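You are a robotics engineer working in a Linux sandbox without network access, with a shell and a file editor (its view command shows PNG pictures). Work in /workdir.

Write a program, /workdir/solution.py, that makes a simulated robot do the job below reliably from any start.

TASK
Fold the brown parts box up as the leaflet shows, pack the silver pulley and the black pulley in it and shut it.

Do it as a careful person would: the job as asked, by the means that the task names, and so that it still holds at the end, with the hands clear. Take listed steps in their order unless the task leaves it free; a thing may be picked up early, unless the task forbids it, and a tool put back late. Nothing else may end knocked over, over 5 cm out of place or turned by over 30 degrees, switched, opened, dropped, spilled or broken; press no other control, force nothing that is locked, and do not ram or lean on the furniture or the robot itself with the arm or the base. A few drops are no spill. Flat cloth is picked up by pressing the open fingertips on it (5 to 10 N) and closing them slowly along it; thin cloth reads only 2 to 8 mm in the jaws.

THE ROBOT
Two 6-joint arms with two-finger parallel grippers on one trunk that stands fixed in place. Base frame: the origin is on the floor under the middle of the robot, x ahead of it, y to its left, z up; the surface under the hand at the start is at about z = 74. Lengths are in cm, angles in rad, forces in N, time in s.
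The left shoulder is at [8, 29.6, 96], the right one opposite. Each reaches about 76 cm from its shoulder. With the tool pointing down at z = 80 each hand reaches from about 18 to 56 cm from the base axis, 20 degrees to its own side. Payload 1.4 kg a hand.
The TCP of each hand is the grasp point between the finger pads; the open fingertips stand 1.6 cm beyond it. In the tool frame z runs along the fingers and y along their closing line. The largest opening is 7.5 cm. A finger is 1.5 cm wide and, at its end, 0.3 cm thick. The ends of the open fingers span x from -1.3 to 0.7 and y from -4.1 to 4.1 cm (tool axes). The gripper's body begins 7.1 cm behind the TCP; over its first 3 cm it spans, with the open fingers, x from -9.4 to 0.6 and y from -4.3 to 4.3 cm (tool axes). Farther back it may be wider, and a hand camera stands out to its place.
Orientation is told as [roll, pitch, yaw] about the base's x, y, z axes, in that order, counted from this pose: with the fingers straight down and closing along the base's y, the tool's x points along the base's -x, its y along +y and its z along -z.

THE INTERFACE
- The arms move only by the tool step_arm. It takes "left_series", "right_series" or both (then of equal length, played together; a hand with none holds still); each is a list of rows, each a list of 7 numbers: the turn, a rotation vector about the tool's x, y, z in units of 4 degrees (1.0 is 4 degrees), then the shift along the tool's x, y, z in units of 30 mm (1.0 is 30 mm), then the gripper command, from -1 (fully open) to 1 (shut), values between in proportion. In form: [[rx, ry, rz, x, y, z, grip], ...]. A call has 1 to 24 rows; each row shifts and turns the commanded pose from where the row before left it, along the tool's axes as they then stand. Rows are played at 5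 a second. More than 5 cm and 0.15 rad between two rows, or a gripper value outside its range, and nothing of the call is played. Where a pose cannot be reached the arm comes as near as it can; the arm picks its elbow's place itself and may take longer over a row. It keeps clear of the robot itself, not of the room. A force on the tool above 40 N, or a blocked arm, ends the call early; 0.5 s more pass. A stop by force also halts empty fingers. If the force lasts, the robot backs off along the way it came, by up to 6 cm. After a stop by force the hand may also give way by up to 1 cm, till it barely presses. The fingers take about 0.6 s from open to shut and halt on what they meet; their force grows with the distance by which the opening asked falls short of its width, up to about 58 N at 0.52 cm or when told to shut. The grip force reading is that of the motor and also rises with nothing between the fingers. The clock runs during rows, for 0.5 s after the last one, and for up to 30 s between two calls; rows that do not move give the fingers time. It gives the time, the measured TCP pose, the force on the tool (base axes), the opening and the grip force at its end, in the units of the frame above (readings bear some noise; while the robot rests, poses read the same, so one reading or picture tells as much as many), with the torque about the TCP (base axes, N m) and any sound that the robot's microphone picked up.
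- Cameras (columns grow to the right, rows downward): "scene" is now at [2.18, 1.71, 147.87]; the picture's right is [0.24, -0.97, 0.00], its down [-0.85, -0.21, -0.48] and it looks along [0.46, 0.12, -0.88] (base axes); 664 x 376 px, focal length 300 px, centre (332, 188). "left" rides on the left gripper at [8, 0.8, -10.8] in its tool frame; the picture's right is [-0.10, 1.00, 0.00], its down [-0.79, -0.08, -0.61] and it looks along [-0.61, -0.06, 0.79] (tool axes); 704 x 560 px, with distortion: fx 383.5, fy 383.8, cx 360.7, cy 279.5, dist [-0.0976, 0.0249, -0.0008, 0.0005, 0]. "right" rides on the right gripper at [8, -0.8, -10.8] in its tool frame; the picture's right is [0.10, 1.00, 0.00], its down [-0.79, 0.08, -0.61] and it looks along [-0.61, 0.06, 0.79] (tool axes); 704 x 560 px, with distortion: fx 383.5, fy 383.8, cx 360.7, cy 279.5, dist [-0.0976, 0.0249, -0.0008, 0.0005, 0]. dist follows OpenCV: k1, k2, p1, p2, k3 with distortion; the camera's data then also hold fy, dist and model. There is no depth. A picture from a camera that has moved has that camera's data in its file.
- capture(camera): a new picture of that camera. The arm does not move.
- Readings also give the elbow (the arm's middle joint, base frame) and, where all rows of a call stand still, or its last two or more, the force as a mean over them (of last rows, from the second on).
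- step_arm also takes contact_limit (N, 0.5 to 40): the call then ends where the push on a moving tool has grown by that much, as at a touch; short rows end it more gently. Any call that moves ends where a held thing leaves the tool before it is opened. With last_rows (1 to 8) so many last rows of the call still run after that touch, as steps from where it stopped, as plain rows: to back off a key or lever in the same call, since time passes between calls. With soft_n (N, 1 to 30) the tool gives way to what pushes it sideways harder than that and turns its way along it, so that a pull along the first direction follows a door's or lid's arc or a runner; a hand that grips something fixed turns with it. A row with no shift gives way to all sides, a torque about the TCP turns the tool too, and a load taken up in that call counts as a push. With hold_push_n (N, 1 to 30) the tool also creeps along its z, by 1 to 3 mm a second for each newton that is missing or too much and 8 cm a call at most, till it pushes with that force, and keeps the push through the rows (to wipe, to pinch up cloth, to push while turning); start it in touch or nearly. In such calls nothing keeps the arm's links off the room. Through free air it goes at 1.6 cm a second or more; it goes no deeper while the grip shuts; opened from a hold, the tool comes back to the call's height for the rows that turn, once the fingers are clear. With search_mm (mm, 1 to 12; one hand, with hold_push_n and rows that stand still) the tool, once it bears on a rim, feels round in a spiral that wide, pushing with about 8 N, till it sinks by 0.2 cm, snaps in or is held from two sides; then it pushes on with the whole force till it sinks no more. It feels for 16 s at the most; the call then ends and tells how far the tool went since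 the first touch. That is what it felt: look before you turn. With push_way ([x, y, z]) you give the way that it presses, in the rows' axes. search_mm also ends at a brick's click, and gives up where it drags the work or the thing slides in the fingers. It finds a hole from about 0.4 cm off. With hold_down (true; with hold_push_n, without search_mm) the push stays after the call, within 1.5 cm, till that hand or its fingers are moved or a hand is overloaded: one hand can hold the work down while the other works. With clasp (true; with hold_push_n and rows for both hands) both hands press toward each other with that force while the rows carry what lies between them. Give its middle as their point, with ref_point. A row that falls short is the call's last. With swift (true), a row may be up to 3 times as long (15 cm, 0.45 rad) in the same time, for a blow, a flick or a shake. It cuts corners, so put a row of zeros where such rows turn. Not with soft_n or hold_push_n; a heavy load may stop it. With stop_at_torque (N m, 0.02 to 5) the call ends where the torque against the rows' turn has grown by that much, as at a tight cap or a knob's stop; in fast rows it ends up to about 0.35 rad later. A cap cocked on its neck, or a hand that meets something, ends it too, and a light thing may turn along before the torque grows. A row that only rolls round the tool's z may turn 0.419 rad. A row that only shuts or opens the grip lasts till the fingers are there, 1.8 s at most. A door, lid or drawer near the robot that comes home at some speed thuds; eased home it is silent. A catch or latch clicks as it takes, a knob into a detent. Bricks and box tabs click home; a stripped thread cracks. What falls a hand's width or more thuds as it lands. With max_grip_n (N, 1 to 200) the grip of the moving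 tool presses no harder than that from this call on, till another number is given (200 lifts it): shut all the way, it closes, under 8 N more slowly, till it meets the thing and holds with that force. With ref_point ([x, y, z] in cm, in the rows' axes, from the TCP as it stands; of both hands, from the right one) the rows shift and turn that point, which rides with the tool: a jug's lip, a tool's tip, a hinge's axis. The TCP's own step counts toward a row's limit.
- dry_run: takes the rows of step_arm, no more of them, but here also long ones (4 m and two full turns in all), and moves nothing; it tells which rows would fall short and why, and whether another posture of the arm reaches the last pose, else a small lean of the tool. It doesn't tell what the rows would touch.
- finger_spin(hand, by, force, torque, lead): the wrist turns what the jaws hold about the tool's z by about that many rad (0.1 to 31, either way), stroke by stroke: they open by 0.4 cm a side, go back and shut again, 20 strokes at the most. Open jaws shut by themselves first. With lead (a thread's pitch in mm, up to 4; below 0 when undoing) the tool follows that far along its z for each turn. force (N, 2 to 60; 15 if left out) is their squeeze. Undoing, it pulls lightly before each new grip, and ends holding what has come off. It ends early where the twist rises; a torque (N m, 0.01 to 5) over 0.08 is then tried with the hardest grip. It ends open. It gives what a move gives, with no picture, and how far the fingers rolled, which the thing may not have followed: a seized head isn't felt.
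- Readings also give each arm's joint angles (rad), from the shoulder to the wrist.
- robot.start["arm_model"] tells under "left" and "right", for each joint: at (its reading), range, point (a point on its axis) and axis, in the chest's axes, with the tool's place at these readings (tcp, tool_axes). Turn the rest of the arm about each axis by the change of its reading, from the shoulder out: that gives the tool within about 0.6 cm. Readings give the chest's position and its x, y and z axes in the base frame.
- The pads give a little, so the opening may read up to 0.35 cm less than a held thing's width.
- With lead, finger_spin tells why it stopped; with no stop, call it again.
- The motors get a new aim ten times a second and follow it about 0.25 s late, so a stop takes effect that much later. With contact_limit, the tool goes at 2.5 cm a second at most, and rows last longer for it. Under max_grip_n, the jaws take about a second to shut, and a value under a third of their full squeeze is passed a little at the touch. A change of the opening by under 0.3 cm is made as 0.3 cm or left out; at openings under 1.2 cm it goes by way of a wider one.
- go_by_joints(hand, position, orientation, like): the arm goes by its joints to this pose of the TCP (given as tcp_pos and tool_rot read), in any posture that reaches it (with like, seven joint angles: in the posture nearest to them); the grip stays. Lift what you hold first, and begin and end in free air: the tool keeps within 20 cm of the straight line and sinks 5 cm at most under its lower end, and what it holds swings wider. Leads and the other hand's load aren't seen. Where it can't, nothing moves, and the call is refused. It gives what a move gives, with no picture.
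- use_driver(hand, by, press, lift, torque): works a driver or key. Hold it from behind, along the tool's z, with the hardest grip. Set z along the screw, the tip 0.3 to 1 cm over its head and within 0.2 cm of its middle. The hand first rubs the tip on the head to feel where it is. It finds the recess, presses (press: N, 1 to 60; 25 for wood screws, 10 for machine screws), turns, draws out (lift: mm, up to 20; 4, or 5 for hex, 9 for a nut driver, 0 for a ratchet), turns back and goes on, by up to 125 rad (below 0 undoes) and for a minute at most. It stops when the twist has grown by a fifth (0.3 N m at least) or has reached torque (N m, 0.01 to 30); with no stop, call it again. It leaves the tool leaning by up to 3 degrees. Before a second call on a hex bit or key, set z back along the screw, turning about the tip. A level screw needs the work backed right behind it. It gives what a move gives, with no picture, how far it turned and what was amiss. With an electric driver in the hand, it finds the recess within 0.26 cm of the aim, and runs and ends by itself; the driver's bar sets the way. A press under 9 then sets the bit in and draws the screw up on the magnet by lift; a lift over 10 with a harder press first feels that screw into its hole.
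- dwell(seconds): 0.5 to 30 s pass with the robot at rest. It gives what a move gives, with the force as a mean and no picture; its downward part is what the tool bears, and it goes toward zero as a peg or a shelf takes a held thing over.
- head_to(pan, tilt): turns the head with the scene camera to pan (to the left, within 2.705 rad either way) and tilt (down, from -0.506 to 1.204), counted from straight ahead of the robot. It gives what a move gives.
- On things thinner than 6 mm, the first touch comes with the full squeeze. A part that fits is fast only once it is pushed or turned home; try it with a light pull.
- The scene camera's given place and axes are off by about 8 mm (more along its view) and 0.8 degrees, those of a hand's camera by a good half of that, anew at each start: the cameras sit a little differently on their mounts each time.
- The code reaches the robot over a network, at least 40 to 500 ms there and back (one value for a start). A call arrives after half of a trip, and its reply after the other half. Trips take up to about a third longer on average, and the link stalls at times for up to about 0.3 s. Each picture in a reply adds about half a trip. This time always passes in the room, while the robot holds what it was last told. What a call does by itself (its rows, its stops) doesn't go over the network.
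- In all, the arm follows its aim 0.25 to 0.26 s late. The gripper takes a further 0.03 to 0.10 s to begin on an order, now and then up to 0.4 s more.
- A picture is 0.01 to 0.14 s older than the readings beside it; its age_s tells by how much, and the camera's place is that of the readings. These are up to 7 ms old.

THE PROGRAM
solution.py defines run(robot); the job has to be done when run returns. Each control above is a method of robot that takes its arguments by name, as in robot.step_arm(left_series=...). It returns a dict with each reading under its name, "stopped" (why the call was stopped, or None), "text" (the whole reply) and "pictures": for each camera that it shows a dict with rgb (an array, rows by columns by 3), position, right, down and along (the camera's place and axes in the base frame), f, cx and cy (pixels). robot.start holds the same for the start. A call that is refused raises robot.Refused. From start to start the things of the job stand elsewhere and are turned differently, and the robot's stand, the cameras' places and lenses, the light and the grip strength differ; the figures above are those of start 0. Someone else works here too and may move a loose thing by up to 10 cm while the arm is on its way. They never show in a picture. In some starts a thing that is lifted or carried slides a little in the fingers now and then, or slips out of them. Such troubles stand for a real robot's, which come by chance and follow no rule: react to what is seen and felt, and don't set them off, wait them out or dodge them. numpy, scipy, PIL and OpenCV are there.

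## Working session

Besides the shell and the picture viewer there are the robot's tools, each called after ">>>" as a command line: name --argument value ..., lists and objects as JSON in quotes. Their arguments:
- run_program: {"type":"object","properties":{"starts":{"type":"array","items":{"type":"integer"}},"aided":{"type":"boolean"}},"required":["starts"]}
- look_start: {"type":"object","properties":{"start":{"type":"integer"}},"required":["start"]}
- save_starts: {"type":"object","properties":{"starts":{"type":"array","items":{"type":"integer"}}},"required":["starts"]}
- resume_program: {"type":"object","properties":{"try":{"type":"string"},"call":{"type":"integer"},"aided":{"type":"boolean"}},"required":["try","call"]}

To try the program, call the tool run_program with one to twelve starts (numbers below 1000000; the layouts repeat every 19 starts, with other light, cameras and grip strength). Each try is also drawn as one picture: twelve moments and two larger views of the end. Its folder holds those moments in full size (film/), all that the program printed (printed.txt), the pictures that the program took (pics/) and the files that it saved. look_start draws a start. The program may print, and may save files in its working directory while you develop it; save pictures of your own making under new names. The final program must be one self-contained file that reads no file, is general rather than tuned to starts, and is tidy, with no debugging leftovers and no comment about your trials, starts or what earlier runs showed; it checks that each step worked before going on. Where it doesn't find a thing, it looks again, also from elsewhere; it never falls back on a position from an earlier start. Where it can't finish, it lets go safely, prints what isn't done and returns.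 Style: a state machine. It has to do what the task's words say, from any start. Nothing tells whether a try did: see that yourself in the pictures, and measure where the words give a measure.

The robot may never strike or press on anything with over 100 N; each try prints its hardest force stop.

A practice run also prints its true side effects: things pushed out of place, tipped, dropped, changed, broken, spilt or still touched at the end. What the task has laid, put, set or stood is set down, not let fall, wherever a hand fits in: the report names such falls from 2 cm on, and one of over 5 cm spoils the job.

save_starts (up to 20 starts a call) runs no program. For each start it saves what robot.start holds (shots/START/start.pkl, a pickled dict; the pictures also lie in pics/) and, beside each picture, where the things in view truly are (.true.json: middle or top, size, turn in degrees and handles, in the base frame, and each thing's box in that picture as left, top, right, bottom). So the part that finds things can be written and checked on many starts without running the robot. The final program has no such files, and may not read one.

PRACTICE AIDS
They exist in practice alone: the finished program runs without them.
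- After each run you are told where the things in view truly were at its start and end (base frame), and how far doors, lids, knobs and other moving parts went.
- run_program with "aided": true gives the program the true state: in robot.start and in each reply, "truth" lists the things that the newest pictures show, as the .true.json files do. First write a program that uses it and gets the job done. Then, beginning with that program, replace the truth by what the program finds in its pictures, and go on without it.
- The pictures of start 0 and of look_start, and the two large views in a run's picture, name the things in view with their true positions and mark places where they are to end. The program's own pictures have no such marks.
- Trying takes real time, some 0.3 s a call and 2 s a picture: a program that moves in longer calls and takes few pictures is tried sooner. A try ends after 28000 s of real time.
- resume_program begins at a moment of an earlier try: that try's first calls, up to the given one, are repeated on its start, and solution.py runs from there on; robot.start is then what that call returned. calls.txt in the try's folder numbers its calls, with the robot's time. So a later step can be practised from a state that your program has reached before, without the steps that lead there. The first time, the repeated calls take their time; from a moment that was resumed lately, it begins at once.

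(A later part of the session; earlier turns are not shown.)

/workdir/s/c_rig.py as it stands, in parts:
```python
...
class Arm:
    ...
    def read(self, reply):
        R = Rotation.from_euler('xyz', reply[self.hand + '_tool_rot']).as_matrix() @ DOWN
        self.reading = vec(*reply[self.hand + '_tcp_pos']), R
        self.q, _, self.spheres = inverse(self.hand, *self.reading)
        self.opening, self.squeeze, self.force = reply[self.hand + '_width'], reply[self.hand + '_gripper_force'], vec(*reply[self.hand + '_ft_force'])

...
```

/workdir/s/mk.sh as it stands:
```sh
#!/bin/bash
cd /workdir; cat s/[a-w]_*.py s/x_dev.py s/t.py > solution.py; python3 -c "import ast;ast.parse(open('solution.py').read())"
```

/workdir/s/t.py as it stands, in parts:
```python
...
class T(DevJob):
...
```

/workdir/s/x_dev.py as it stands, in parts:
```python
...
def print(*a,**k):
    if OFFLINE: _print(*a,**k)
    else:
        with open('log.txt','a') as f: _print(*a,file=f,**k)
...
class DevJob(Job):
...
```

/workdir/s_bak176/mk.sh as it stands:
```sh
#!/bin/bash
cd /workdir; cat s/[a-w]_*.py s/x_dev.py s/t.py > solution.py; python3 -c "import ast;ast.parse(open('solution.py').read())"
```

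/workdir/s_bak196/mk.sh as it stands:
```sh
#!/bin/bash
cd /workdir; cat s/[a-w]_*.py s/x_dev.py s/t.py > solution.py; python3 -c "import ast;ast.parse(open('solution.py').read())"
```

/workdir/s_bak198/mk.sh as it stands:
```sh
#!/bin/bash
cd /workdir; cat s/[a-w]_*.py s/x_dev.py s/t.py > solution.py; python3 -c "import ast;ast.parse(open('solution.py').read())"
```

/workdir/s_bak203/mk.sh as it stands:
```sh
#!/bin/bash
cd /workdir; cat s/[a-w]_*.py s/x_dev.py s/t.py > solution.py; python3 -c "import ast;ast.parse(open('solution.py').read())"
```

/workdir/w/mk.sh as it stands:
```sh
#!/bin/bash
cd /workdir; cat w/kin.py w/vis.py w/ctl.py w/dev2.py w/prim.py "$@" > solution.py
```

>>> resume_program --try "203_start23" --call 515 --aided true

```text
start 23: the program ran to its end; ended at 2905 s after 540 calls; force stops 0; side effects: none; picture: runs/208_start23/film.png
truly, at the start (base frame, cm): brown parts box middle [45.0, 7.9, 74.1], turned 27.0 degrees; silver pulley middle [52.7, -17.1, 75.3], turned -102.0 degrees; brown parts box inside top [44.9, 8.0, 74.3], turned 27.0 degrees; black pulley middle [32.8, -14.7, 75.3], turned 156.0 degrees; brown parts box left back ear middle [30.6, 11.7, 74.1], turned to 0.0 degrees (shut 90.0, open 0.0); brown parts box left lid wing middle [26.8, 21.0, 74.1], turned to 0.0 degrees (shut 90.0, open 0.0); brown parts box left side middle [35.1, 2.8, 74.1], turned to 0.0 degrees (shut 90.0, open 0.0); brown parts box back wall middle [40.4, 16.9, 74.1], turned to -0.0 degrees (shut 90.0, open 0.0); brown parts box lid middle [36.0, 25.4, 74.1], turned to 0.0 degrees (shut 90.0, open 0.0); brown parts box left front ear middle [39.8, -6.3, 74.1], turned to 0.0 degrees (shut 90.0, open 0.0); brown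 parts box right back ear middle [50.3, 21.9, 74.1], turned to 0.0 degrees (shut 90.0, open 0.0); brown parts box lid flap middle [31.8, 33.6, 74.1], turned to 0.0 degrees (shut 90.0, open 0.0); brown parts box front wall middle [49.7, -1.1, 74.1], turned to -0.0 degrees (shut 90.0, open 0.0); brown parts box right lid wing middle [44.9, 30.3, 74.1], turned to 0.0 degrees (shut 90.0, open 0.0); brown parts box right side middle [54.9, 13.0, 74.1], turned to 0.0 degrees (shut 90.0, open 0.0); brown parts box wall top middle [50.7, -3.2, 74.1], turned to 0.0 degrees (shut 90.0, open 0.0)
truly, at the end (base frame, cm): brown parts box middle [39.5, 1.3, 74.1], turned -1.0 degrees; brown parts box inside top [39.5, 1.4, 74.3], turned -1.0 degrees; brown parts box left back ear middle [32.7, 9.2, 76.1], turned to 89.4 degrees (shut 90.0, open 0.0); brown parts box back wall middle [39.7, 9.5, 76.1], turned to 87.0 degrees (shut 90.0, open 0.0); brown parts box wall top middle [39.4, -6.6, 78.1], turned to 81.1 degrees (shut 90.0, open 0.0); brown parts box front wall middle [39.4, -6.9, 76.1], turned to 89.3 degrees (shut 90.0, open 0.0); brown parts box right back ear middle [46.6, 9.0, 76.1], turned to 89.3 degrees (shut 90.0, open 0.0); brown parts box inner wall middle [39.4, -6.2, 76.2], turned to 97.7 degrees (shut 90.0, open 0.0)
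truly, parts that move: brown parts box left back ear turns from 90 (shut) to 0 (open) degrees: 0 at the start, 0 to 90.8 on the way, 89.4 at the end; brown parts box left lid wing turns from 90 (shut) to 0 (open) degrees: 0 at the start, 0 to 156.8 on the way, 92.4 at the end; brown parts box left side turns from 90 (shut) to 0 (open) degrees: 0 at the start, 0 to 90.9 on the way, 89.6 at the end; brown parts box back wall turns from 90 (shut) to 0 (open) degrees: -0 at the start, -0.1 to 90.7 on the way, 87 at the end; brown parts box lid turns from 90 (shut) to 0 (open) degrees: 0 at the start, -3 to 95.5 on the way, 95.5 at the end; brown parts box left front ear turns from 90 (shut) to 0 (open) degrees: 0 at the start, 0 to 95.3 on the way, 89.5 at the end; brown parts box right back ear turns from 90 (shut) to 0 (open) degrees: 0 at the start, 0 to 90.6 on the way, 89.3 at the end; brown parts box lid flap turns from 90 (shut) to 0 (open) degrees: 0 at the start, 0 to 104.8 on the way, 84 at the end
```

```bash
cd /workdir; d=$(ls -d runs/* | tail -1); echo $d; grep -n "MARK.*upright" -A32 $d/log.txt | grep -v LAG | cut -c1-200 | head -45;  grep "MARK\|: " $d/log.txt | cut -c1-150 | tail -n +9
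```

```text
runs/208_start23
96:MARK 679 upright t=1883 LS=87 LFE=91 RFE=92 FW=87 WT=78 IW=2 BW=4 B(38.9,1.3,74.7,11.0,4)
97-  680 r to [ 0.   -6.84  3.65] err [-0.69  0.49 -0.47] [ 2.5 -0.4  1.5] w3.4/3.5 g3.3 F [ 3. -7. -0.] LS=91 LFE=95 RFE=92 FW=91 WT=96 IW=8 B(38.9,1.3,11.0,0)
98-  681 r to [ 0.   -6.8   3.35] err [-0.68  0.73 -0.46] [2.7 0.7 1.9] w3.7/3.3 g5.7 F [ 1. -5.  0.] LS=91 LFE=94 RFE=92 FW=91 WT=98 IW=14 B(38.9,1.3,11.0,0)
99-   NOTE 682 stopped in row 3 (right hand): the held thing left the tool; the commanded pose is now the measured one
101-  682 r to [-0.  -6.7  3. ] err [-0.58  0.36 -0.31] [3.7 1.8 1.5] w3.3/3.3 g4.0 F [-1. -1.  0.] LS=91 LFE=92 RFE=92 FW=91 WT=99 IW=25 B(38.9,1.3,11.0,0)
102-   NOTE 685 stopped in row 3 (right hand): the held thing left the tool; the commanded pose is now the measured one
104-  685 r to [ 0.   -6.73  2.37] err [-0.54  0.22  0.12] [2.7 2.7 1.4] w3.0/3.2 g5.5 F [1. 0. 1.] LS=91 LFE=90 RFE=90 FW=91 WT=99 IW=35 B(38.9,1.3,11.0,0)
105-   NOTE 688 stopped in row 3 (right hand): the held thing left the tool; the commanded pose is now the measured one
107-  688 r to [-0.   -6.92  1.58] err [-0.15  0.23  0.33] [1.8 2.7 1.5] w2.7/2.8 g3.2 F [ 0. -0.  0.] LS=91 LFE=90 RFE=90 FW=91 WT=99 IW=47 B(38.9,1.3,11.0,0)
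108-  691 r to [-0.   -6.65  0.44] err [0.13 0.05 0.33] [2.4 2.4 1.4] w3.3/3.3 g0.1 F [-3. -1. 13.] LS=91 RS=91 LFE=90 RFE=90 FW=90 WT=98 IW=47 B(38.9,1.3,11.0,0)
109-  692 r to [-0.   -7.1   0.46] err [ 0.2  -0.37  0.29] [ 2.5  2.6 -0.4] w1.0/0.0 g50.6 F [-3. -4. 13.] LS=88 LFE=90 RFE=90 FW=91 WT=68 IW=110 B(38.9,1.3,11.0,0)
110-   NOTE 693 heard: click, click
111-  693 r to [ 0.   -7.53  2.42] err [ 1.16  0.   -0.49] [1.6 0.2 1. ] w1.5/1.6 g0.6 F [1. 1. 0.] RS=89 LFE=90 RFE=90 FW=89 WT=80 IW=99 B(38.9,1.3,11.0,0)
112-MARK 695 clamped t=1915 LS=88 RS=89 LFE=90 RFE=90 FW=89 WT=80 IW=99 B(38.9,1.3,74.2,11.0,0)
113-  696 r to [-0.   -7.79  2.34] err [ 0.2  -1.01 -1.13] [0.7 2.7 0.1] w3.5/3.5 g0.7 F [0. 1. 3.] LS=88 RS=89 LFE=90 RFE=90 FW=89 WT=80 IW=99 B(38.9,1.4,11.0,0)
114-  see 699 right [1.53 0.71 0.09] 265/0.51 436/0.64
115-MARK 699 > fold the flap and wings t=1919 LS=88 RS=89 LFE=90 RFE=90 FW=89 WT=80 IW=99 B(38.9,1.5,74.2,11.0,0)
116-699 worth the flap 0.22 
117-699 pinch flap left [ 0.   27.34  0.3 ] -3.0 
118-711 catch -6.0 6.08 5.56 1.2 
119-712 catch -5.2 6.08 5.56 6.3 
120-713 pry 1 1.96 17.7 26.8 LS=88 RS=89 FW=89 WT=80 IW=99 B(38.8,1.9,74.2,12.0,0) 
121-714 pry 2 1.92 25.7 25.5 LS=88 RS=89 FW=89 WT=80 IW=99 B(38.8,1.9,74.2,12.0,0) 
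122-715 pry 4.5 1.92 25.8 25.0 LS=88 RS=89 FW=89 WT=80 IW=99 FL=4 B(38.8,1.9,74.2,12.0,0) 
123-716 pry 8 1.88 24.3 26.0 LS=88 RS=89 FW=89 WT=80 IW=99 FL=9 B(38.8,1.9,74.2,12.0,0) 
124-717 pry 11 1.88 22.8 25.9 LS=88 RS=89 FW=89 WT=80 IW=99 FL=15 B(38.8,1.9,74.2,12.0,0) 
125-719 pry 14 1.8 9.4 26.4 LS=88 RS=89 FW=89 WT=80 IW=99 FL=20 B(38.8,1.9,74.2,12.0,0) 
126-720 pry 17.5 1.76 9.9 26.4 LS=88 RS=89 FW=89 WT=80 IW=99 FL=26 B(38.8,1.9,74.2,12.0,0) 
127-721 pry 21 1.68 8.5 27.1 LS=88 RS=89 FW=89 WT=80 IW=99 FL=32 B(38.8,1.9,74.2,12.0,0) 
128-722 pry 24 1.6 10.4 26.7 LS=88 RS=89 FW=89 WT=80 IW=99 FL=38 B(38.8,1.9,74.2,12.0,0) 
MARK 648 front wall t=1788 LS=86 RS=89 LFE=88 RFE=92 LBE=84 RBE=87 FW=11 WT=76 B(39.3,1.0,74.2,12.0,0)
MARK 660 front wall t=1839 LS=86 RS=89 LFE=88 RFE=92 LBE=84 RBE=87 FW=33 WT=76 B(39.2,1.2,74.2,12.0,0)
MARK 679 upright t=1883 LS=87 LFE=91 RFE=92 FW=87 WT=78 IW=2 BW=4 B(38.9,1.3,74.7,11.0,4)
   NOTE 682 stopped in row 3 (right hand): the held thing left the tool; the commanded pose is now the measured one
   NOTE 685 stopped in row 3 (right hand): the held thing left the tool; the commanded pose is now the measured one
   NOTE 688 stopped in row 3 (right hand): the held thing left the tool; the commanded pose is now the measured one
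   NOTE 693 heard: click, click
MARK 695 clamped t=1915 LS=88 RS=89 LFE=90 RFE=90 FW=89 WT=80 IW=99 B(38.9,1.3,74.2,11.0,0)
MARK 699 > fold the flap and wings t=1919 LS=88 RS=89 LFE=90 RFE=90 FW=89 WT=80 IW=99 B(38.9,1.5,74.2,11.0,0)
MARK 728 flap t=1988 LS=88 RS=89 FW=89 WT=80 IW=99 FL=22 B(38.8,1.9,74.2,12.0,0)
MARK 741 flap t=2039 LS=88 RS=89 FW=89 WT=80 IW=99 FL=47 B(38.8,1.7,74.2,12.0,0)
MARK 756 flap t=2084 LS=88 RS=89 FW=89 WT=80 IW=98 FL=61 B(39.1,0.4,74.2,12.0,0)
MARK 783 left wing t=2153 LS=88 RS=89 FW=89 WT=80 IW=98 LW=23 FL=61 B(38.8,0.3,74.2,12.0,0)
MARK 795 left wing t=2198 LS=88 RS=89 FW=89 WT=80 IW=98 LW=27 FL=61 B(39.3,0.1,74.2,10.0,0)
MARK 808 left wing t=2244 LS=88 RS=89 FW=89 WT=80 IW=98 LW=39 FL=61 B(39.7,-0.1,74.2,9.0,0)
MARK 821 left wing t=2283 LS=88 RS=89 FW=89 WT=80 IW=98 LW=75 FL=61 B(39.5,-0.1,74.2,10.0,0)
MARK 836 left wing t=2326 LS=88 RS=89 FW=89 WT=80 IW=98 LW=93 FL=61 B(39.4,-0.1,74.2,10.0,0)
MARK 881 right wing t=2442 LS=88 RS=89 FW=89 WT=80 IW=98 LW=94 RW=22 FL=61 B(39.2,-0.1,74.2,10.0,0)
MARK 895 right wing t=2494 LS=88 RS=89 FW=89 WT=80 IW=98 LW=94 RW=42 FL=61 B(39.1,-0.4,74.2,11.0,0)
MARK 910 right wing t=2538 LS=88 RS=89 FW=89 WT=80 IW=98 LW=94 RW=87 FL=61 B(38.8,-0.3,74.2,12.0,0)
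MARK 926 > raise the back wall t=2582 LS=88 RS=89 FW=89 WT=81 IW=98 LW=94 RW=95 FL=61 B(38.8,-0.3,74.2,12.0,0)
926 drag 1 True 0.21 {'right': array([ 3. , -2. ,  0.3]), 'left': array([ 0. , 20. ,  0.3])} 
MARK 940 dragged t=2625 FW=89 WT=81 IW=98 LW=94 RW=95 FL=61 B(39.3,1.0,74.2,4.0,0)
940 drag 1 True 0.22 {'right': array([-3. , -2. ,  0.3]), 'left': array([ 0. , 20. ,  0.3])} 
MARK 953 dragged t=2660 FW=89 WT=81 IW=98 LW=94 RW=95 FL=61 B(39.3,1.6,74.2,1.0,0)
MARK 972 > pack the pulleys t=2726 FW=89 WT=81 IW=98 BW=30 LW=94 RW=95 FL=61 B(39.5,1.3,74.1,-1.0,0)
MARK 1017 > shut the lid t=2817 WT=81 IW=98 BW=30 LW=94 RW=95 FL=61 B(39.5,1.3,74.1,-1.0,0)
MARK 1028 hover t=2841 LS=88 RS=89 RFE=90 WT=81 IW=98 BW=91 LID=57 LW=94 RW=95 FL=61 B(39.5,1.3,74.1,-1.0,0)
MARK 1032 backed t=2849 LS=88 RS=89 RFE=90 WT=81 IW=98 BW=91 LID=64 LW=94 RW=95 FL=61 B(39.5,1.3,74.1,-1.0,0)
MARK 1043 tucked t=2864 LS=88 RS=89 RFE=90 WT=81 IW=98 BW=86 LID=86 LW=92 RW=94 FL=105 B(39.5,1.3,74.1,-1.0,0)
MARK 1051 pressed t=2892 LS=90 RS=90 RFE=90 WT=81 IW=98 BW=87 LID=96 LW=92 RW=94 FL=84 B(39.5,1.3,74.1,-1.0,0)
MARK 1055 > None t=2904 FW=89 WT=81 IW=98 BW=87 B(39.5,1.3,74.1,-1.0,0)
```

View /workdir/runs/208_start23/film.png

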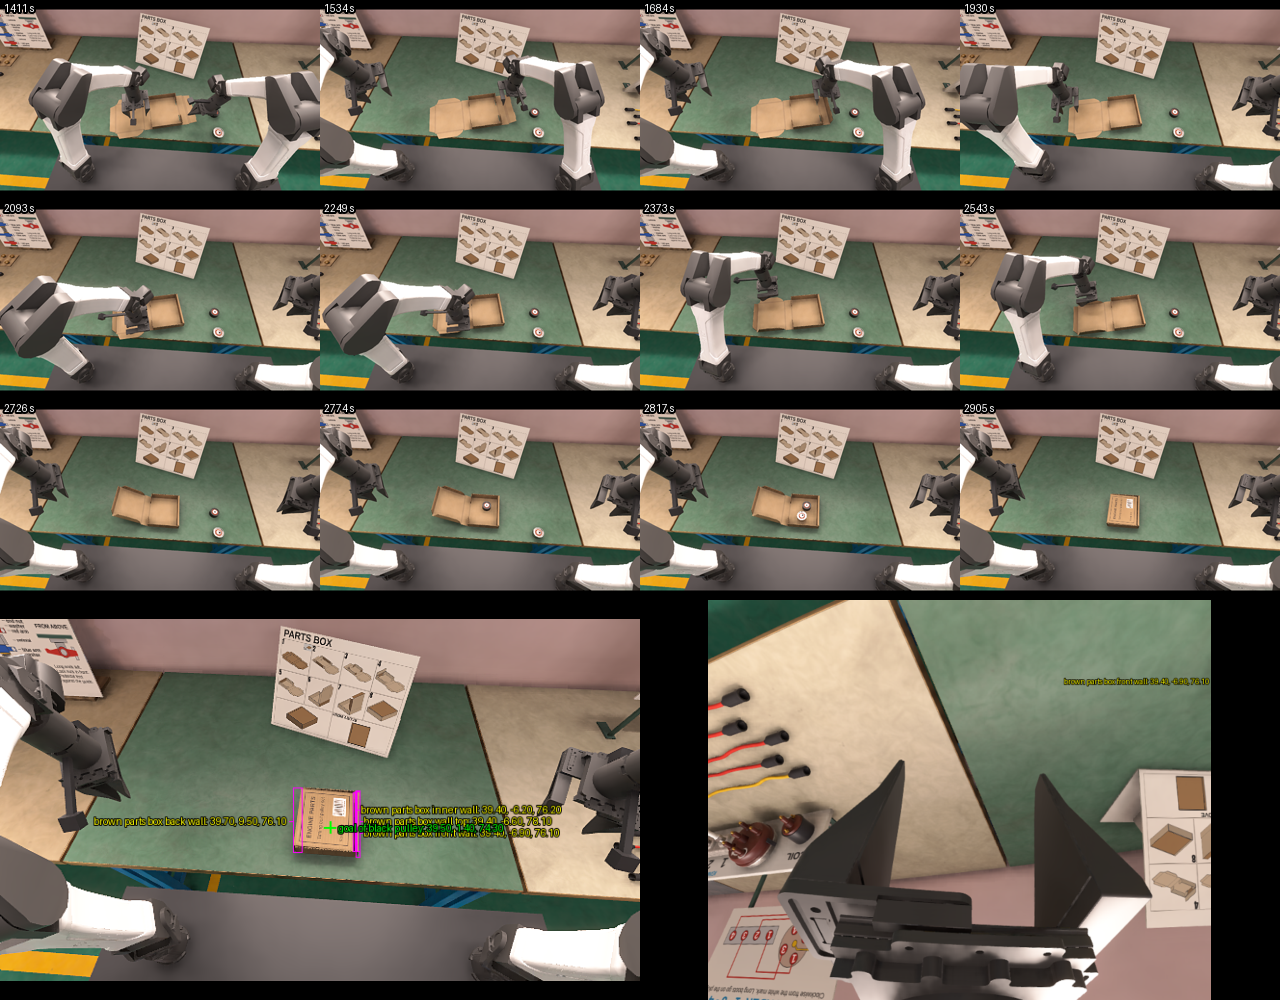

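```bash
cd /workdir; cp -r s s_bak208; cat s/j_lid.py; tail -22 runs/208_start23/log.txt | cut -c1-200
```

```text
    # ---- the lid

    def swing(self): return self.angles['back wall'] + self.angles['lid']

    def raise_back(self):
        """Take the lid by a wing and swing it up, so that the back wall stands; the other hand holds the floor down."""
        def way(grip, swing, width=0.0, back=0.0, rows=1, pull=0.0):
            _, side, y = grip
            wing, lid = Shape(self.angles).frame(side + ' wing'), lid_frame(swing, self.angles['lid'])
            R = lid.R @ about(Y, 8 * SIGN[side]) @ lid.R.T @ about(X, np.interp(swing, (0, 45, 75), (-10, -10, 12))) @ tool(-90)
            point = wing.out(vec(-SIGN[side] * (8.68 + 1.2), y, 0)) - Z * CARD / 2
            return Way(lid.out(point) - R[:, 2] * back, R, width, lid.R[:, 1] * pull, rows)
        now, grips, rims = max(0, self.swing()), list(product(SIGN, SIGN, (18.5, 20, 21.5))), self.obstacles()
        options = [(g[0], [way(g, now, 4, 7)] + [way(g, swing) for swing in (now, 50, 75)] + [way(g, 42, 4, 8)], 0.01 * (g[2] - 18.5)) for g in grips]
        holds = [(hand, [Way(vec(x, y, CARD + tip_drop(R, 0)) + off, R, 0.0) for off in (-8 * R[:, 2], NONE, -2 * Z)], 0.001 * lean + 0.015 * (1 - y))
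                 for hand in SIGN for R, lean in upright_tools() for x in (-4.5, 0, 4.5) for y in (-3, -1, 1)]
        i, j = self.choose(lambda: self.best_pair(options, holds, (), rims), 'the lid', 0)
        grip, hand, (holder, (_, hold, _), _) = grips[i], grips[i][0], holds[j]
        self.note('raise', grip, holder, hold.tip, hold.R[:, 2])
        self.rig.park(hand)
        self.hold_down(holder, hold, 22)
        self.hover(hand, way(grip, now, 4, 7))
        self.steer(hand, [way(grip, now, 4, rows=4)], tries=2)
        self.move(hand, [way(grip, now, rows=7)], max_grip_n=10)
        for stage in np.array_split(np.linspace(now, 75, 16), 4):
            self.steer(hand, [way(grip, swing, pull=2) for swing in stage], axes=(0.5, 0.5, 0.5))
            self.note('held')
        self.rig.wait(15)
        self.move(hand, [way(grip, swing) for swing in np.linspace(75, 42, 7)])
        self.move(hand, [way(grip, 42, 4, rows=5), way(grip, 42, 4, 8)], max_grip_n=200)
        self.let_go(holder)
        self.rig.rest()
        self.sense(None, [('back wall', 0, 95), ('lid', -10, 20)])

    def plan_closing(self):
        pushers = [Pusher(*choice, self.angles['lid']) for choice in product(SIGN, range(-120, 121, 30), (45, 55), (-6, -3, 0, 3, 6))]
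        guides = [Guide(*choice) for choice in product(SIGN, (0, 180), (-20, -10, 0, 10), (-3, 0, 3))]
        alone = [(p.hand, [p.on_lid(self.swing(), 2), p.on_lid(75), p.on_lid(110)], 0) for p in pushers]
        pushing = [(p.hand, [p.on_lid(HANDOVER), p.on_wall(0)], 0.003 * (55 - p.slant) + 0.0003 * abs(p.yaw)) for p in pushers]
        guiding = [(g.hand, [g.way(HANDOVER, 3, 5), g.way(HANDOVER, 3), g.way(172), g.way(180, roll=-4)], 0.002 * abs(g.pitch)) for g in guides]

        def plan():
            cramped = 0.22 - self.worth(self.rate(alone)[0], 0)
            return self.best_pair([(hand, ways, penalty + more) for (hand, ways, penalty), more in zip(pushing, cramped)], guiding)
        i, j = self.choose(plan, 'the lid', -0.12)
        return pushers[i], guides[j]

    def push_lid(self, pusher):
        hand, now = pusher.hand, min(self.swing(), 140)
        start = pusher.on_lid(now, 2)
        behind = start.tip + Y * (4 * cosd(now) + 2)
        self.hover(hand, start._replace(tip=behind + Z * 6), 22, False)
        self.steer(hand, [start._replace(tip=behind), start], max_grip_n=200)
        for stage in np.array_split(np.linspace(now, HANDOVER, 28), 7):
            self.steer(hand, [pusher.on_lid(swing) for swing in stage], axes=(0.5, 0.5, 0.5))
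            self.note('held')
        self.angles.update({'back wall': 90, 'lid': HANDOVER - 90})

    def close_lid(self):
        """One hand pushes the lid over from behind and then backs the box. The other takes the lid over, bends the flap
        in with its front finger and leads it down behind the front wall, where its spring keeps the lid shut."""
        pusher, guide = self.plan_closing()
        backer, hand, x = pusher.hand, guide.hand, guide.x
        self.note('close', pusher, guide)
        self.rig.park(hand)
        self.push_lid(pusher)
        self.approach(hand, guide.way(HANDOVER, 3, 5), 18)
        self.mark('hover')
        self.steer(hand, [guide.way(HANDOVER + 2, 3, rows=5)], tries=2, max_grip_n=200)
        self.move(backer, [pusher.on_lid(HANDOVER, 2), pusher.on_wall(x, vec(0, 2, 5))])
        self.steer(backer, [pusher.on_wall(x, Y * 1.2, rows=4), pusher.on_wall(x, Y * 0.3, rows=3)])
        self.mark('backed')
        for ahead, pull in ((2, 0), (1.3, 2), (0.6, 4), (0, 6), (0, 7)):
            self.rig.move({backer: [pusher.on_wall(x, push=pull, rows=3)], hand: [guide.way(HANDOVER + 4, ahead, pull=pull, rows=3)]}, self.box)
        self.note('held')
        for swing in np.linspace(HANDOVER + 6, 172, 6):
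            self.steer(hand, [guide.way(swing, pull=7, rows=2)], axes=Z)
        self.mark('tucked')
        self.rig.move({backer: [pusher.on_wall(x, push=1, rows=4)], hand: [guide.way(173, 1.0, roll=14, rows=4)]}, self.box)
        self.note('held')
        for swing, ahead, roll, press in ((173, 1.8, 9, 0), (174, 2, 2, 0), (177, 2, -4, 2), (180, 2, -6, 6), (180, 2, -6, 14)):
            self.steer(hand, [guide.way(swing, ahead, roll=roll, press=press, rows=4)], axes=Y)
        self.move(backer, [pusher.on_wall(x, Y * 1.5, rows=3), pusher.on_wall(x, vec(0, 4, 9))])
        self.rig.wait(15)
        self.mark('pressed')
        self.let_go(hand)
        self.rig.rest()
        self.angles.update({'lid': 88, 'flap': 90})
        self.sense(None, LID_CREASES)

  see 1011 None [0.97 1.26 0.  ] 562/0.63 BAD WT 93 true 81
1017 pulleys [array([37. ,  3.5]), array([43.5,  1. ])] 
MARK 1017 > shut the lid t=2817 WT=81 IW=98 BW=30 LW=94 RW=95 FL=61 B(39.5,1.3,74.1,-1.0,0)
1017 worth the lid 0.09 
1017 close Pusher(hand='left', yaw=0, slant=55, x=6, crease=np.float64(-0.44504269653079975)) Guide(hand='right', yaw=0, pitch=-20, x=-3) 
  see 1019 None [0.94 1.23 0.  ] 732/0.62 BAD WT 93 true 81
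1021 held LS=88 RS=89 RFE=90 WT=81 IW=98 BW=42 LID=2 LW=94 RW=95 FL=61 B(39.5,1.3,74.1,-1.0,0)
1022 held LS=88 RS=89 RFE=90 WT=81 IW=98 BW=57 LID=5 LW=94 RW=95 FL=61 B(39.5,1.3,74.1,-1.0,0)
1023 held LS=88 RS=89 RFE=90 WT=81 IW=98 BW=73 LID=8 LW=94 RW=95 FL=61 B(39.5,1.3,74.1,-1.0,0)
1024 held LS=88 RS=89 RFE=90 WT=81 IW=98 BW=89 LID=8 LW=94 RW=95 FL=61 B(39.5,1.3,74.1,-1.0,0)
1025 held LS=88 RS=89 RFE=90 WT=81 IW=98 BW=91 LID=22 LW=94 RW=95 FL=61 B(39.5,1.3,74.1,-1.0,0)
1026 held LS=88 RS=89 RFE=90 WT=81 IW=98 BW=91 LID=39 LW=94 RW=95 FL=61 B(39.5,1.3,74.1,-1.0,0)
1027 held LS=88 RS=89 RFE=90 WT=81 IW=98 BW=91 LID=57 LW=94 RW=95 FL=61 B(39.5,1.3,74.1,-1.0,0)
MARK 1028 hover t=2841 LS=88 RS=89 RFE=90 WT=81 IW=98 BW=91 LID=57 LW=94 RW=95 FL=61 B(39.5,1.3,74.1,-1.0,0)
MARK 1032 backed t=2849 LS=88 RS=89 RFE=90 WT=81 IW=98 BW=91 LID=64 LW=94 RW=95 FL=61 B(39.5,1.3,74.1,-1.0,0)
1037 held LS=88 RS=89 RFE=90 WT=81 IW=98 BW=84 LID=74 LW=94 RW=95 FL=104 B(39.5,1.3,74.1,-1.0,0)
MARK 1043 tucked t=2864 LS=88 RS=89 RFE=90 WT=81 IW=98 BW=86 LID=86 LW=92 RW=94 FL=105 B(39.5,1.3,74.1,-1.0,0)
1044 held LS=88 RS=89 RFE=90 WT=81 IW=98 BW=87 LID=85 LW=92 RW=94 FL=90 B(39.5,1.3,74.1,-1.0,0)
MARK 1051 pressed t=2892 LS=90 RS=90 RFE=90 WT=81 IW=98 BW=87 LID=96 LW=92 RW=94 FL=84 B(39.5,1.3,74.1,-1.0,0)
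  see 1055 None [0.09 1.23 0.  ] 450/0.74 BW=86 LID=89 BAD WT 94 true 81
MARK 1055 > None t=2904 FW=89 WT=81 IW=98 BW=87 B(39.5,1.3,74.1,-1.0,0)
the pulleys are packed and the box is shut
```

```bash
cd /workdir; sed -n '700,706p' runs/208_start23/calls.txt | cut -c1-200; python3 - <<'E'
import re,collections
L=open('runs/208_start23/calls.txt').read().split('\n')
t0=0;T=collections.Counter();N=collections.Counter()
for l in L:
    m=re.match(r'\s*(\d+)\D+?([\d.]+) s\W+(\w+)',l)
    if not m: continue
    t=float(m[2]); T[m[3]]+=t-t0; N[m[3]]+=1; t0=t
print(T,N)
E
ls runs/208_start23/pics | wc -l; ls -l --time-style=full-iso runs/208_start23/sense_*.pkl | awk '{print $7,$9}' | sed 's/runs.*sense_//' | cut -c1-8,19-23 | tr '\n' ' '
```

```text
700 1925.7 s step_arm
701 1929.0 s step_arm
702 1929.4 s capture
703 1930.0 s capture
704 1932.7 s step_arm
705 1934.0 s step_arm
706 1937.0 s step_arm
Counter({'step_arm': 2283.500000000001, 'dwell': 501.1999999999996, 'capture': 105.89999999999952, 'go_by_joints': 12.300000000000274, 'head_to': 1.5}) Counter({'step_arm': 789, 'capture': 211, 'dwell': 44, 'go_by_joints': 10, 'head_to': 1})
214
07:23:02 1011 07:23:21 1019 07:25:27 1055 06:51:35 519. 06:52:58 544. 06:53:02 547. 06:54:08 557. 06:54:12 560. 06:55:19 571. 06:55:24 574. 06:56:29 584. 06:56:35 587. 06:57:29 599. 06:57:33 602. 06:58:59 624. 06:59:03 627. 07:00:21 648. 07:00:26 651. 07:01:30 660. 07:01:53 668. 07:03:32 699. 07:03:41 703. 07:05:07 728. 07:05:11 731. 07:06:26 741. 07:06:30 744. 07:07:33 756. 07:07:40 759. 07:09:12 783. 07:09:16 786. 07:10:14 795. 07:10:18 798. 07:11:14 808. 07:11:18 811. 07:12:05 821. 07:12:09 824. 07:12:55 836. 07:12:59 839. 07:13:48 850. 07:13:53 853. 07:15:36 881. 07:15:40 884. 07:16:49 895. 07:16:53 898. 07:17:45 910. 07:17:49 913. 07:18:40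 926. 07:19:28 940. 07:20:11 953. 07:20:28 959. 07:21:47 972. 07:21:51 974. 07:22:18 989. 07:22:35 996. 
```

```bash
cd /workdir; sed -n '/^class Rig/,$p' s/c_rig.py; cat s/f_base.py
```

```text
class Rig:
    """Both arms, moved by fingertip poses."""

    def __init__(self, robot):
        self.robot = robot
        self.arms = {hand: Arm(hand, robot.start) for hand in SIGN}
        self.bench, self.clicks = None, 0

    def call(self, name, **arguments):
        try:
            reply = getattr(self.robot, name)(**arguments)
        except self.robot.Refused as refusal:
            raise Setback(f'{name} was refused: {refusal}')
        self.clicks += reply['text'].count('click')
        for arm in self.arms.values():
            if arm.hand + '_tcp_pos' in reply:
                arm.read(reply)
        return reply

    def wait(self, seconds): self.call('dwell', seconds=seconds)

    def room(self, hand, tip, R):
        """How comfortably an arm takes a pose (below 0: not at all), and its spheres."""
        _, margin, spheres = self.arms[hand].posture(tip, R)
        # A pose under the table stands for a hand that presses on it.
        held_up = spheres + self.arms[hand].shift + Z * np.maximum(TABLE - tip[..., None, 2:], 0)
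        gap = np.minimum(gap_to_body(spheres), (held_up[..., 2] - RADII - TABLE + 1)[..., BULK].min(-1))
        if self.bench:
            gap = np.minimum(gap, (self.bench.gap(held_up) - RADII).min(-1))
        return np.minimum(margin, gap / 10), spheres

    def move(self, ways, frame=BASE, pace=3.0, **options):
        """Take the fingertips of one or both hands through their ways, given in that frame."""
        tracks = {}
        for hand, path in ways.items():
            arm, tracks[hand] = self.arms[hand], []
            for way in path:
                (tip0, R0), tip, R, push = arm.goal, frame.out(way.tip), frame.R @ way.R, frame.R @ way.push
                spin, width = rotvec(R0.T @ R), arm.width if way.width is None else way.width
                n = math.ceil(max(np.linalg.norm(tip - tip0) / pace, np.linalg.norm(spin) / (0.04 * pace),
                                  np.linalg.norm(push - arm.push) / 3, way.rows) - 1e-6)
                for t in np.arange(1, n + 1) / n:
                    pose = arm.command(tip0 + t * (tip - tip0), R0 @ turn(t * spin), arm.push + t * (push - arm.push), frame.R @ way.at)
                    tracks[hand].append((*pose, arm.width + t * (width - arm.width)))
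                arm.goal, arm.push, arm.width = (tip, R), push, width
        self.play(tracks, **options)

    def play(self, tracks, **options):
        """Send lists of commanded poses and openings as rows."""
        count = max(map(len, tracks.values()))
        queue = [{hand: track[min(i, len(track) - 1)] for hand, track in tracks.items()} for i in range(count)]
        while queue:
            series, sources = {hand: [] for hand in queue[0]}, []
            for i, targets in enumerate(queue):
                while len(sources) < 24 and (not sources or sources[-1] != (i, True)):
                    sources.append((i, all([self.add_row(series[hand], self.arms[hand], *targets[hand]) for hand in series])))
            reply = self.call('step_arm', **{hand + '_series': rows for hand, rows in series.items()}, **options)
            if 'left the tool' in reply['text']:
                # A panel has sprung from between the fingers, which makes both arms forget what they were told.
                row = int(reply['text'].split('stopped in row ')[1].split()[0]) if 'stopped in row ' in reply['text'] else len(sources)
                targets, *queue = queue[sources[row - 1][0]:]
                for hand, arm in self.arms.items():
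                    if hand in targets or arm.push.any():
                        self.tell(hand, *targets.get(hand, arm.aim)[:2])
                    else:
                        arm.stand_still()
            elif reply['stopped'] or 'short by' in reply['text'] or 'out of reach' in reply['text']:
                for arm in self.arms.values():
                    arm.stand_still()
                raise Setback(f'the move was cut short ({reply["stopped"] or "out of reach"})')
            else:
                queue = queue[sources[-1][0] + sources[-1][1]:]
                for hand, arm in self.arms.items():
                    if arm.push.any() and arm.lag() > 0.07:
                        self.tell(hand, *arm.aim)

    @staticmethod
    def add_row(rows, arm, tcp, R, width):
        """Append the longest row toward a pose and tell whether it gets there."""
        shift, spin = arm.aim[1].T @ (tcp - arm.aim[0]), rotvec(arm.aim[1].T @ R)
        share = 1 / max(1, np.linalg.norm(shift) / 4.5, np.linalg.norm(spin) / 0.14)
        grip = np.clip(1 - 2 * width / OPEN, -1, 1)
        rows.append([float(v) for v in (*spin * share / math.radians(4), *shift * share / 3, grip)])
        arm.aim = arm.aim[0] + arm.aim[1] @ shift * share, arm.aim[1] @ turn(spin * share)
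        return share == 1

    def tell(self, hand, tcp, R):
        """Give an arm its pose outright, so that the pose which the next rows count from is known."""
        self.call('go_by_joints', hand=hand, position=tcp.tolist(), orientation=Rotation.from_matrix(R @ DOWN).as_euler('xyz').tolist())
        self.arms[hand].aim, self.arms[hand].in_step = (tcp, R), True

    def get_in_step(self, hand):
        arm = self.arms[hand]
        q = np.clip(arm.q - vec(0, 0.06, 0, 0, 0, 0), LOWEST + 0.08, HIGHEST - 0.08)
        self.tell(hand, *forward(hand, q)[:2])
        arm.goal, arm.push = arm.actual(q), NONE

    def route(self, hand, start, end, height):
        """Joint readings from one posture to another, arched up to that height over the table."""
        arm = self.arms[hand]
        (tip0, _), (tip1, _) = arm.actual(start), arm.actual(end)
        length = np.linalg.norm(tip1 - tip0) + 10 * np.abs(end - start)[3:].max()
        n, route = max(2, math.ceil(max(length / 2.6, np.abs(end - start).max() / 0.09))), []
        for t in np.arange(1, n + 1) / n:
            q = start + t * (end - start)
            tip = arm.actual(q)[0]
            least = min(max(TABLE + height, min(tip0[2], tip1[2])), tip0[2] + 1.5 * t * length, tip1[2] + 1.5 * (1 - t) * length)
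            q[1] -= max(0, least - tip[2]) / np.linalg.norm((tip - shoulder(hand))[:2])
            route.append(np.clip(q, LOWEST + 0.02, HIGHEST - 0.02))
        return route

    def resting(self, hand): return vec(-0.45, -0.1, 1.75, 1.25, math.pi / 2, 0)

    def travel(self, hand, tip, R, width=None, frame=BASE, height=10):
        """Go through free air to a pose, by way of the resting posture where the direct way is tight."""
        self.travel_to_posture(hand, self.arms[hand].posture(frame.out(tip), frame.R @ R)[0], width, height)

    def travel_to_posture(self, hand, end, width=None, height=10):
        arm, other = self.arms[hand], self.arms[OTHER[hand]]
        if not arm.in_step:
            self.get_in_step(hand)
        start, rest = arm.posture(*arm.goal)[0], self.resting(hand)
        beside = inverse(other.hand, *other.aim)[2]

        def ease(route):
            room, spheres = self.room(hand, *map(np.array, zip(*map(arm.actual, route))))
            return min(room.min(), rooms_between(spheres, beside[None])[0], 0.1) - 0.0002 * len(route)

        def backed_off(q):
            tip, R = arm.actual(q)
            return [arm.posture(tip + offset, R)[0] for offset in (vec(0, 10 * SIGN[hand], 2), vec(-6, 8 * SIGN[hand], 2), vec(7, 8 * SIGN[hand], 2), 6 * Z)]
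        route = self.route(hand, start, end, height)
        if ease(route) < 0.08:
            tucked = [np.r_[q[0], rest[1:4], q[4:]] for q in (start, end)]
            vias = [[q] for q in backed_off(start) + backed_off(end)] + [tucked, [tucked[0], rest, tucked[1]]]
            route = max([route] + [sum((self.route(hand, a, b, height) for a, b in zip([start] + via, via + [end])), []) for via in vias], key=ease)
        arm.width = arm.width if width is None else width
        arm.goal, arm.push, arm.trim = arm.actual(end), NONE, NONE
        self.play({hand: [(*forward(hand, q)[:2], arm.width) for q in route]})

    def park(self, hand, height=10):
        arm = self.arms[hand]
        if np.abs(arm.q - self.resting(hand)).max() > 0.1:
            self.travel_to_posture(hand, self.resting(hand), max(arm.width, 1.5), height)

    def retreat(self, hand):
        """Draw a hand back from what it touches, by the way that leaves the most room."""
        arm, other = self.arms[hand], self.arms[OTHER[hand]]
        tip, R = arm.actual()

        def ease(back):
            room, spheres = self.room(hand, tip + np.outer((0.3, 0.6, 1), back), np.array([R] * 3))
            return min(room.min(), rooms_between(spheres, other.spheres[None])[0], 0.06) + 0.002 * (back[2] - back @ R[:, 2]) - 0.002 * np.linalg.norm(back)
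        back = max([7 * unit(way + 0.6 * aside) for way in (Z, -R[:, 2]) for aside in (NONE, X, -X, Y, -Y)], key=ease)
        arm.trim, width = NONE, min(OPEN, arm.opening + 1.5 * (arm.opening > 0.2))
        self.move({hand: [Way(tip, R, width, rows=5), Way(tip + back, R, rows=6)]}, max_grip_n=200)

    def rest(self):
        """Park both arms, the outer one first."""
        for hand in sorted(SIGN, key=lambda hand: -SIGN[hand] * self.arms[hand].reading[0][1]):
            self.park(hand)
class Job:
    def __init__(self, robot):
        self.rig = Rig(robot)
        self.arms = self.rig.arms
        self.box, self.angles = None, dict(FLAT)
        self.scene, self.home, self.load, self.seats, self.tried = None, None, None, [], []

    def obstacles(self):
        """Points along the raised edges of the box and round the pulleys in it."""
        return np.concatenate([Shape(self.angles).rims()] + [seat + ring(PULLEY_RADIUS, z) for seat in self.seats for z in (1, PULLEY_HEIGHT)])

    # ---- looking

    def view(self, camera):
        picture = self.rig.call('capture', camera=camera)['pictures'][camera]
        if camera in SIGN:
            return View(picture, self.arms[camera].camera(), self.box)
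        axes = Rotation.from_matrix(np.array([picture['right'], picture['down'], picture['along']]).T).as_matrix()
        return View(picture, self.scene or Frame(axes, vec(*picture['position'])), self.box)

    def sense(self, hand=None, changed=()):
        """Update the box from the scene camera and a hand's camera; changed: (crease, least angle, greatest angle)."""
        self.box = self.box.flat()
        views = [self.view(camera) for camera in ([hand] if hand else []) + ['scene']]
        unsure, fits = [name for name, _, _ in changed], []
        found = self.locate(views[-1], [self.box, search_box(views[-1], self.angles, 13, 36)], unsure)
        for first in self.placings(views[0], [self.box, found.flat()], unsure) if hand else [found]:
            views[-1].box, views[0].box, angles = found, first, self.angles
            for name, low, high in changed:
                angles = scan_angle(views, angles, name, low, high)
            angles = fit_box(views, angles, {name: 4 if abs(angle) > 2 or name in unsure else 0.5 for name, angle in angles.items()}, (6, 3, 2))
            fits.append((support(views, angles) - 15 * (views[0].box.p[2] - TABLE) ** 2 - 3 * len(fits), angles, views[0].box, views[-1].box))
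        _, self.angles, views[0].box, views[-1].box = max(fits, key=lambda fit: fit[0])
        self.box = views[0].box if hand and apart(views[0].box, found.flat()) < 1.8 else views[-1].box.flat()
        return views

    def placings(self, view, guesses, unsure):
        """The different places at which fits of the box in a view end, from some guesses."""
        places = []
        for reaches, view.box in product(((24, 12, 6, 3), (6, 3)), guesses):
            fit_box([view], self.angles, FIXED, reaches, unsure)
            places += [view.box] * all(apart(view.box, place) > 0.4 for place in places)
        return places

    def locate(self, view, guesses, unsure):
        """Fit the box in a view from each of some guesses, and keep the best fit; the first guess is preferred."""
        fits = []
        for i, view.box in enumerate(guesses):
            fit_box([view], self.angles, FIXED, (24, 12, 6, 3), unsure)
            fits.append((view.fit(self.angles, unsure) - 0.03 * i, view.box))
        view.box = max(fits, key=lambda fit: fit[0])[1]
        return view.box

    # ---- planning

    def rate(self, options, avoid=()):
        """options: (hand, ways, penalty); avoid: points to keep clear of. Returns the room that each leaves and the spheres of its arm."""
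        tips, axes, widths = (np.array([[way[k] for way in ways] for _, ways, _ in options], float) for k in range(3))
        room, spheres = np.zeros(len(options)), np.zeros((*widths.shape, len(RADII), 3))
        for hand in SIGN:
            mine = np.array([option[0] == hand for option in options])
            if mine.any():
                margins, spheres[mine] = self.rig.room(hand, self.box.out(tips[mine]), self.box.R @ axes[mine])
                room[mine] = margins.min(1)
        for i in np.nonzero((room > 0) & (len(avoid) > 0))[0]:
            room[i] = min(room[i], 0.08 + gap_to_hand(avoid, tips[i], axes[i], widths[i])[tips[i, :, 2] > 0].min() / 5)
        return room, spheres

    @staticmethod
    def worth(room, penalty): return np.where(room > LEAST_ROOM, np.minimum(room, 0.22) - 2 * np.maximum(0, COMFORT - room) - penalty, -np.inf)

    def best(self, options, avoid=()):
        worth = self.worth(self.rate(options, avoid)[0], [option[2] for option in options])
        return worth.max(), int(np.argmax(worth))

    def best_pair(self, first, second, avoid=(), second_avoid=()):
        """The best two options, one for each hand, that keep clear of each other."""
        (room, spheres), (room2, spheres2) = self.rate(first, avoid), self.rate(second, second_avoid)
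        hands2, penalty2 = np.array([option[0] for option in second]), np.array([option[2] for option in second])
        best = (-np.inf, None)
        for i in np.argsort(-self.worth(room, [option[2] for option in first]))[:150]:
            least, penalty = np.minimum(room[i], room2), first[i][2] + penalty2
            rivals = np.nonzero((hands2 != first[i][0]) & (self.worth(least, penalty) > best[0] + 0.003))[0]
            if len(rivals):
                worth = self.worth(np.minimum(least[rivals], rooms_between(spheres[i], spheres2[rivals])), penalty[rivals])
                best = max(best, (worth.max(), (i, rivals[np.argmax(worth)])), key=lambda b: b[0])
        return best

    def choose(self, plan, what, good=0.1):
        """The choice that a plan makes. Where it would be cramped, the box is first slid to a place that suits it."""
        (worth, choice), here = plan(), self.box
        if worth < good:
            best, place = worth + 0.04, None
            for self.box in self.places(here):
                merit = plan()[0] - 0.003 * apart(self.box, here)
                if merit > best:
                    best, place = merit, self.box
                if best > good + 0.03:
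                    break
            self.box = here
            self.note('relocate', what, float(worth), place and (place.p[:2], place.yaw), float(best))
            if place:
                self.slide_to(place)
                worth, choice = plan()
        if worth == -np.inf:
            raise Setback(f'the hands do not reach {what}')
        self.note('worth', what, float(worth))
        return choice

    def places(self, here):
        """Places within reach of both hands where the box fits, the nearest to home first."""
        places = [self.home]
        for y, yaw in product((2, 8, 14), (-16, -8, 0, 8, 16) if self.lid_is_flat() else (here.yaw,)):
            places += [place for x in np.arange(44, 31, -0.5) for place in [Frame.on_table(x, y, yaw)] if self.fits(place)][::6]
        return sorted(filter(self.fits, places), key=lambda place: apart(place, self.home))

    def lid_is_flat(self): return self.angles['back wall'] + self.angles['lid'] < 10

    def fits(self, box):
        """Whether the box would lie on the mat there, clear of the other things."""
        points = box.out(Shape(self.angles).points()[::6] * [1, 1, 0])
        return self.rig.bench.on_mat(points).min() > -0.5 and self.rig.bench.gap(points).min() > 1.2

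    def pick(self, options, what, avoid=(), good=0.1): return self.choose(lambda: self.best(options, avoid), what, good)

    @staticmethod
    def holds(spots):
        """Options for holding the box down with open fingers on one of the spots."""
        return [(hand, [Way(vec(*spot, CARD + tip_drop(R, OPEN)) + off, R, OPEN) for off in (-8 * R[:, 2], NONE, -3 * Z, -4 * R[:, 2])], 0.001 * abs(pitch))
                for yaw in range(0, 360, 30) for pitch in (-28, -14, 0, 12, 24) for R in [tool(yaw, pitch)] for spot in spots for hand in SIGN]

    def pick_with_holder(self, options, spots, what, avoid=(), good=0.05):
        """The best option together with a pose in which the other hand holds the box down."""
        holds, rims = self.holds(spots), Shape(self.angles).rims()
        i, j = self.choose(lambda: self.best_pair(options, holds, avoid, rims), what, good)
        return i, (holds[j][0], holds[j][1][1])

    # ---- basic moves

    def move(self, hand, ways, **options): self.rig.move({hand: ways}, self.box, **options)

    def steer(self, hand, ways, axes=(1, 1, 1), tries=1, most=1.6, **options):
        """Move, and trim the next moves by what the fingertips have missed along these axes of the box."""
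        arm = self.arms[hand]
        for _ in range(tries):
            self.move(hand, ways, **options)
            miss = (arm.goal[0] - arm.actual()[0]) @ self.box.R * axes
            trim = arm.trim + self.box.R @ miss * 0.8
            arm.trim, ways = trim / max(1, np.linalg.norm(trim) / most), [ways[-1]._replace(rows=2)]
            if np.linalg.norm(miss) < 0.15:
                break

    def approach(self, hand, way, height=10):
        self.box = self.box.flat()
        self.rig.travel(hand, way.tip, way.R, way.width, self.box, height)

    def touch_off(self, hand, way, level=0.0):
        """Feel for the surface under a way, and correct the height of the box by it."""
        tip = vec(*way.tip[:2], level + tip_drop(way.R, way.width))
        self.steer(hand, [way._replace(tip=tip + Z * 1.2, rows=5)], max_grip_n=200)
        self.move(hand, [way._replace(tip=tip, push=-Z * 6, rows=rows) for rows in (5, 2)])
        self.box = Frame(self.box.R, self.box.p + Z * np.clip(self.box.into(self.arms[hand].actual()[0])[2] - tip[2], -1, 1))
        self.note('touch', self.box.into(self.arms[hand].actual()[0])[2] - tip[2], self.box.p[2] - TABLE)
        self.move(hand, [way._replace(tip=tip + Z * 0.5, rows=3)])

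    def hold_down(self, hand, way, press):
        tip, R = way.tip, way.R
        self.approach(hand, Way(tip - R[:, 2] * 8, R, way.width))
        self.steer(hand, [Way(tip - R[:, 2] * 5, R)])
        self.move(hand, [Way(tip - R[:, 2], R), Way(tip, R, rows=3), Way(tip, R, push=-Z * press, rows=3)], max_grip_n=200)

    def let_go(self, hand):
        tip, R = self.arms[hand].goal
        self.rig.move({hand: [Way(tip, R, rows=3), Way(tip - R[:, 2], R, rows=2), Way(tip - R[:, 2] * 8, R)]})

    def slide_to(self, goal):
        for _ in range(5):
            if not self.lid_is_flat():
                goal = Frame(self.box.R, goal.p)
            before = apart(self.box, goal)
            if before < 1.2:
                break
            self.drag(goal)
            if abs(apart(self.box, goal) - before) < 0.3:
                break

    def drag(self, goal):
        """Slide the box over the mat with fingertips pressed on it: with one hand, or with both to turn it."""
        press, rims, self.box = 11, self.obstacles(), self.box.flat()
        lid = ((0, 20), (4, 17), (-4, 17)) if self.lid_is_flat() else ()
        for share, both in ((1, True), (0.6, True), (1, False), (0.35, True), (0.7, False), (0.45, False), (0.25, False)):
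            spin, shift = share * (goal.yaw - self.box.yaw), share * self.box.into(goal.p) * [1, 1, 0]
            if both and (abs(spin) < 3 or not lid):
                continue
            spin = spin if both else np.clip(spin, *np.linalg.norm(shift) * vec(-2, 2))

            def options(spots):
                return [(hand, [Way(t * shift + about(Z, t * spin) @ vec(*spot, CARD + tip_drop(R, OPEN) + dz), about(Z, t * spin) @ R, OPEN)
                                for t, dz in ((0, 0), (0, 7), (0.5, -1), (1.1, -1), (1, 7))], 0.001 * abs(pitch))
                        for yaw in range(0, 360, 30) for pitch in (-25, -12, 0, 15) for R in [tool(yaw, pitch)] for spot in spots for hand in SIGN]

            def clear(options): return [option for option, room in zip(options, self.rate([(h, keys[:2], 0) for h, keys, _ in options], rims)[0]) if room > 0.1]
            lists = [clear(options(spots)) for spots in ([((0, 0), (0, -3), (3, -2), (-3, -2)), lid] if both else [((0, 0), (0, 3), (0, -4.5), (3, 0), (-3, 0)) + lid])]
            worth, choice = -np.inf, None
            if all(lists):
                worth, choice = self.best_pair(*lists) if both else self.best(*lists)
            if worth > 0.06:
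                break
        if worth == -np.inf:
            raise Setback('the hands do not reach the box')
        plans = {options[i][0]: options[i][1] for options, i in zip(lists, np.atleast_1d(choice))}
        self.note('drag', share, both, float(worth), {h: k[0].tip for h, k in plans.items()})
        self.rig.rest()
        for hand, keys in plans.items():
            self.hold_down(hand, keys[0], press)
        ends = {hand: keys[-1].tip - Z * 7 for hand, keys in plans.items()}
        pulls = {hand: (ends[hand] - keys[0].tip) / max(2, np.linalg.norm(ends[hand] - keys[0].tip)) * 0.45 * press - Z * press for hand, keys in plans.items()}
        steps = np.linspace(0, 1, 3 + int(max(np.linalg.norm(ends[hand] - keys[0].tip) for hand, keys in plans.items()) + abs(spin) / 4))
        self.rig.move({hand: [Way(t * shift + about(Z, t * spin) @ keys[0].tip, about(Z, t * spin) @ keys[0].R, push=pulls[hand], rows=1 if t else 4) for t in steps]
                       for hand, keys in plans.items()}, self.box)
        self.rig.move({hand: [Way(ends[hand], keys[-1].R, push=-Z * press / 2, rows=3)] for hand, keys in plans.items()}, self.box)
        for hand in plans:
            self.let_go(hand)
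            self.rig.park(hand)
        self.box = Frame(self.box.R @ about(Z, 0.85 * spin), self.box.out(0.9 * shift))
        self.sense()
```

```bash
cd /workdir; cat > s/t.py <<'E'


PATIENCE=3
def run(robot):
    j=DevJob(robot); j.limit=1350
    try: j.run()
    except SystemExit as e: print(e)
E
sh s/mk.sh
```

```text
(no output)
```

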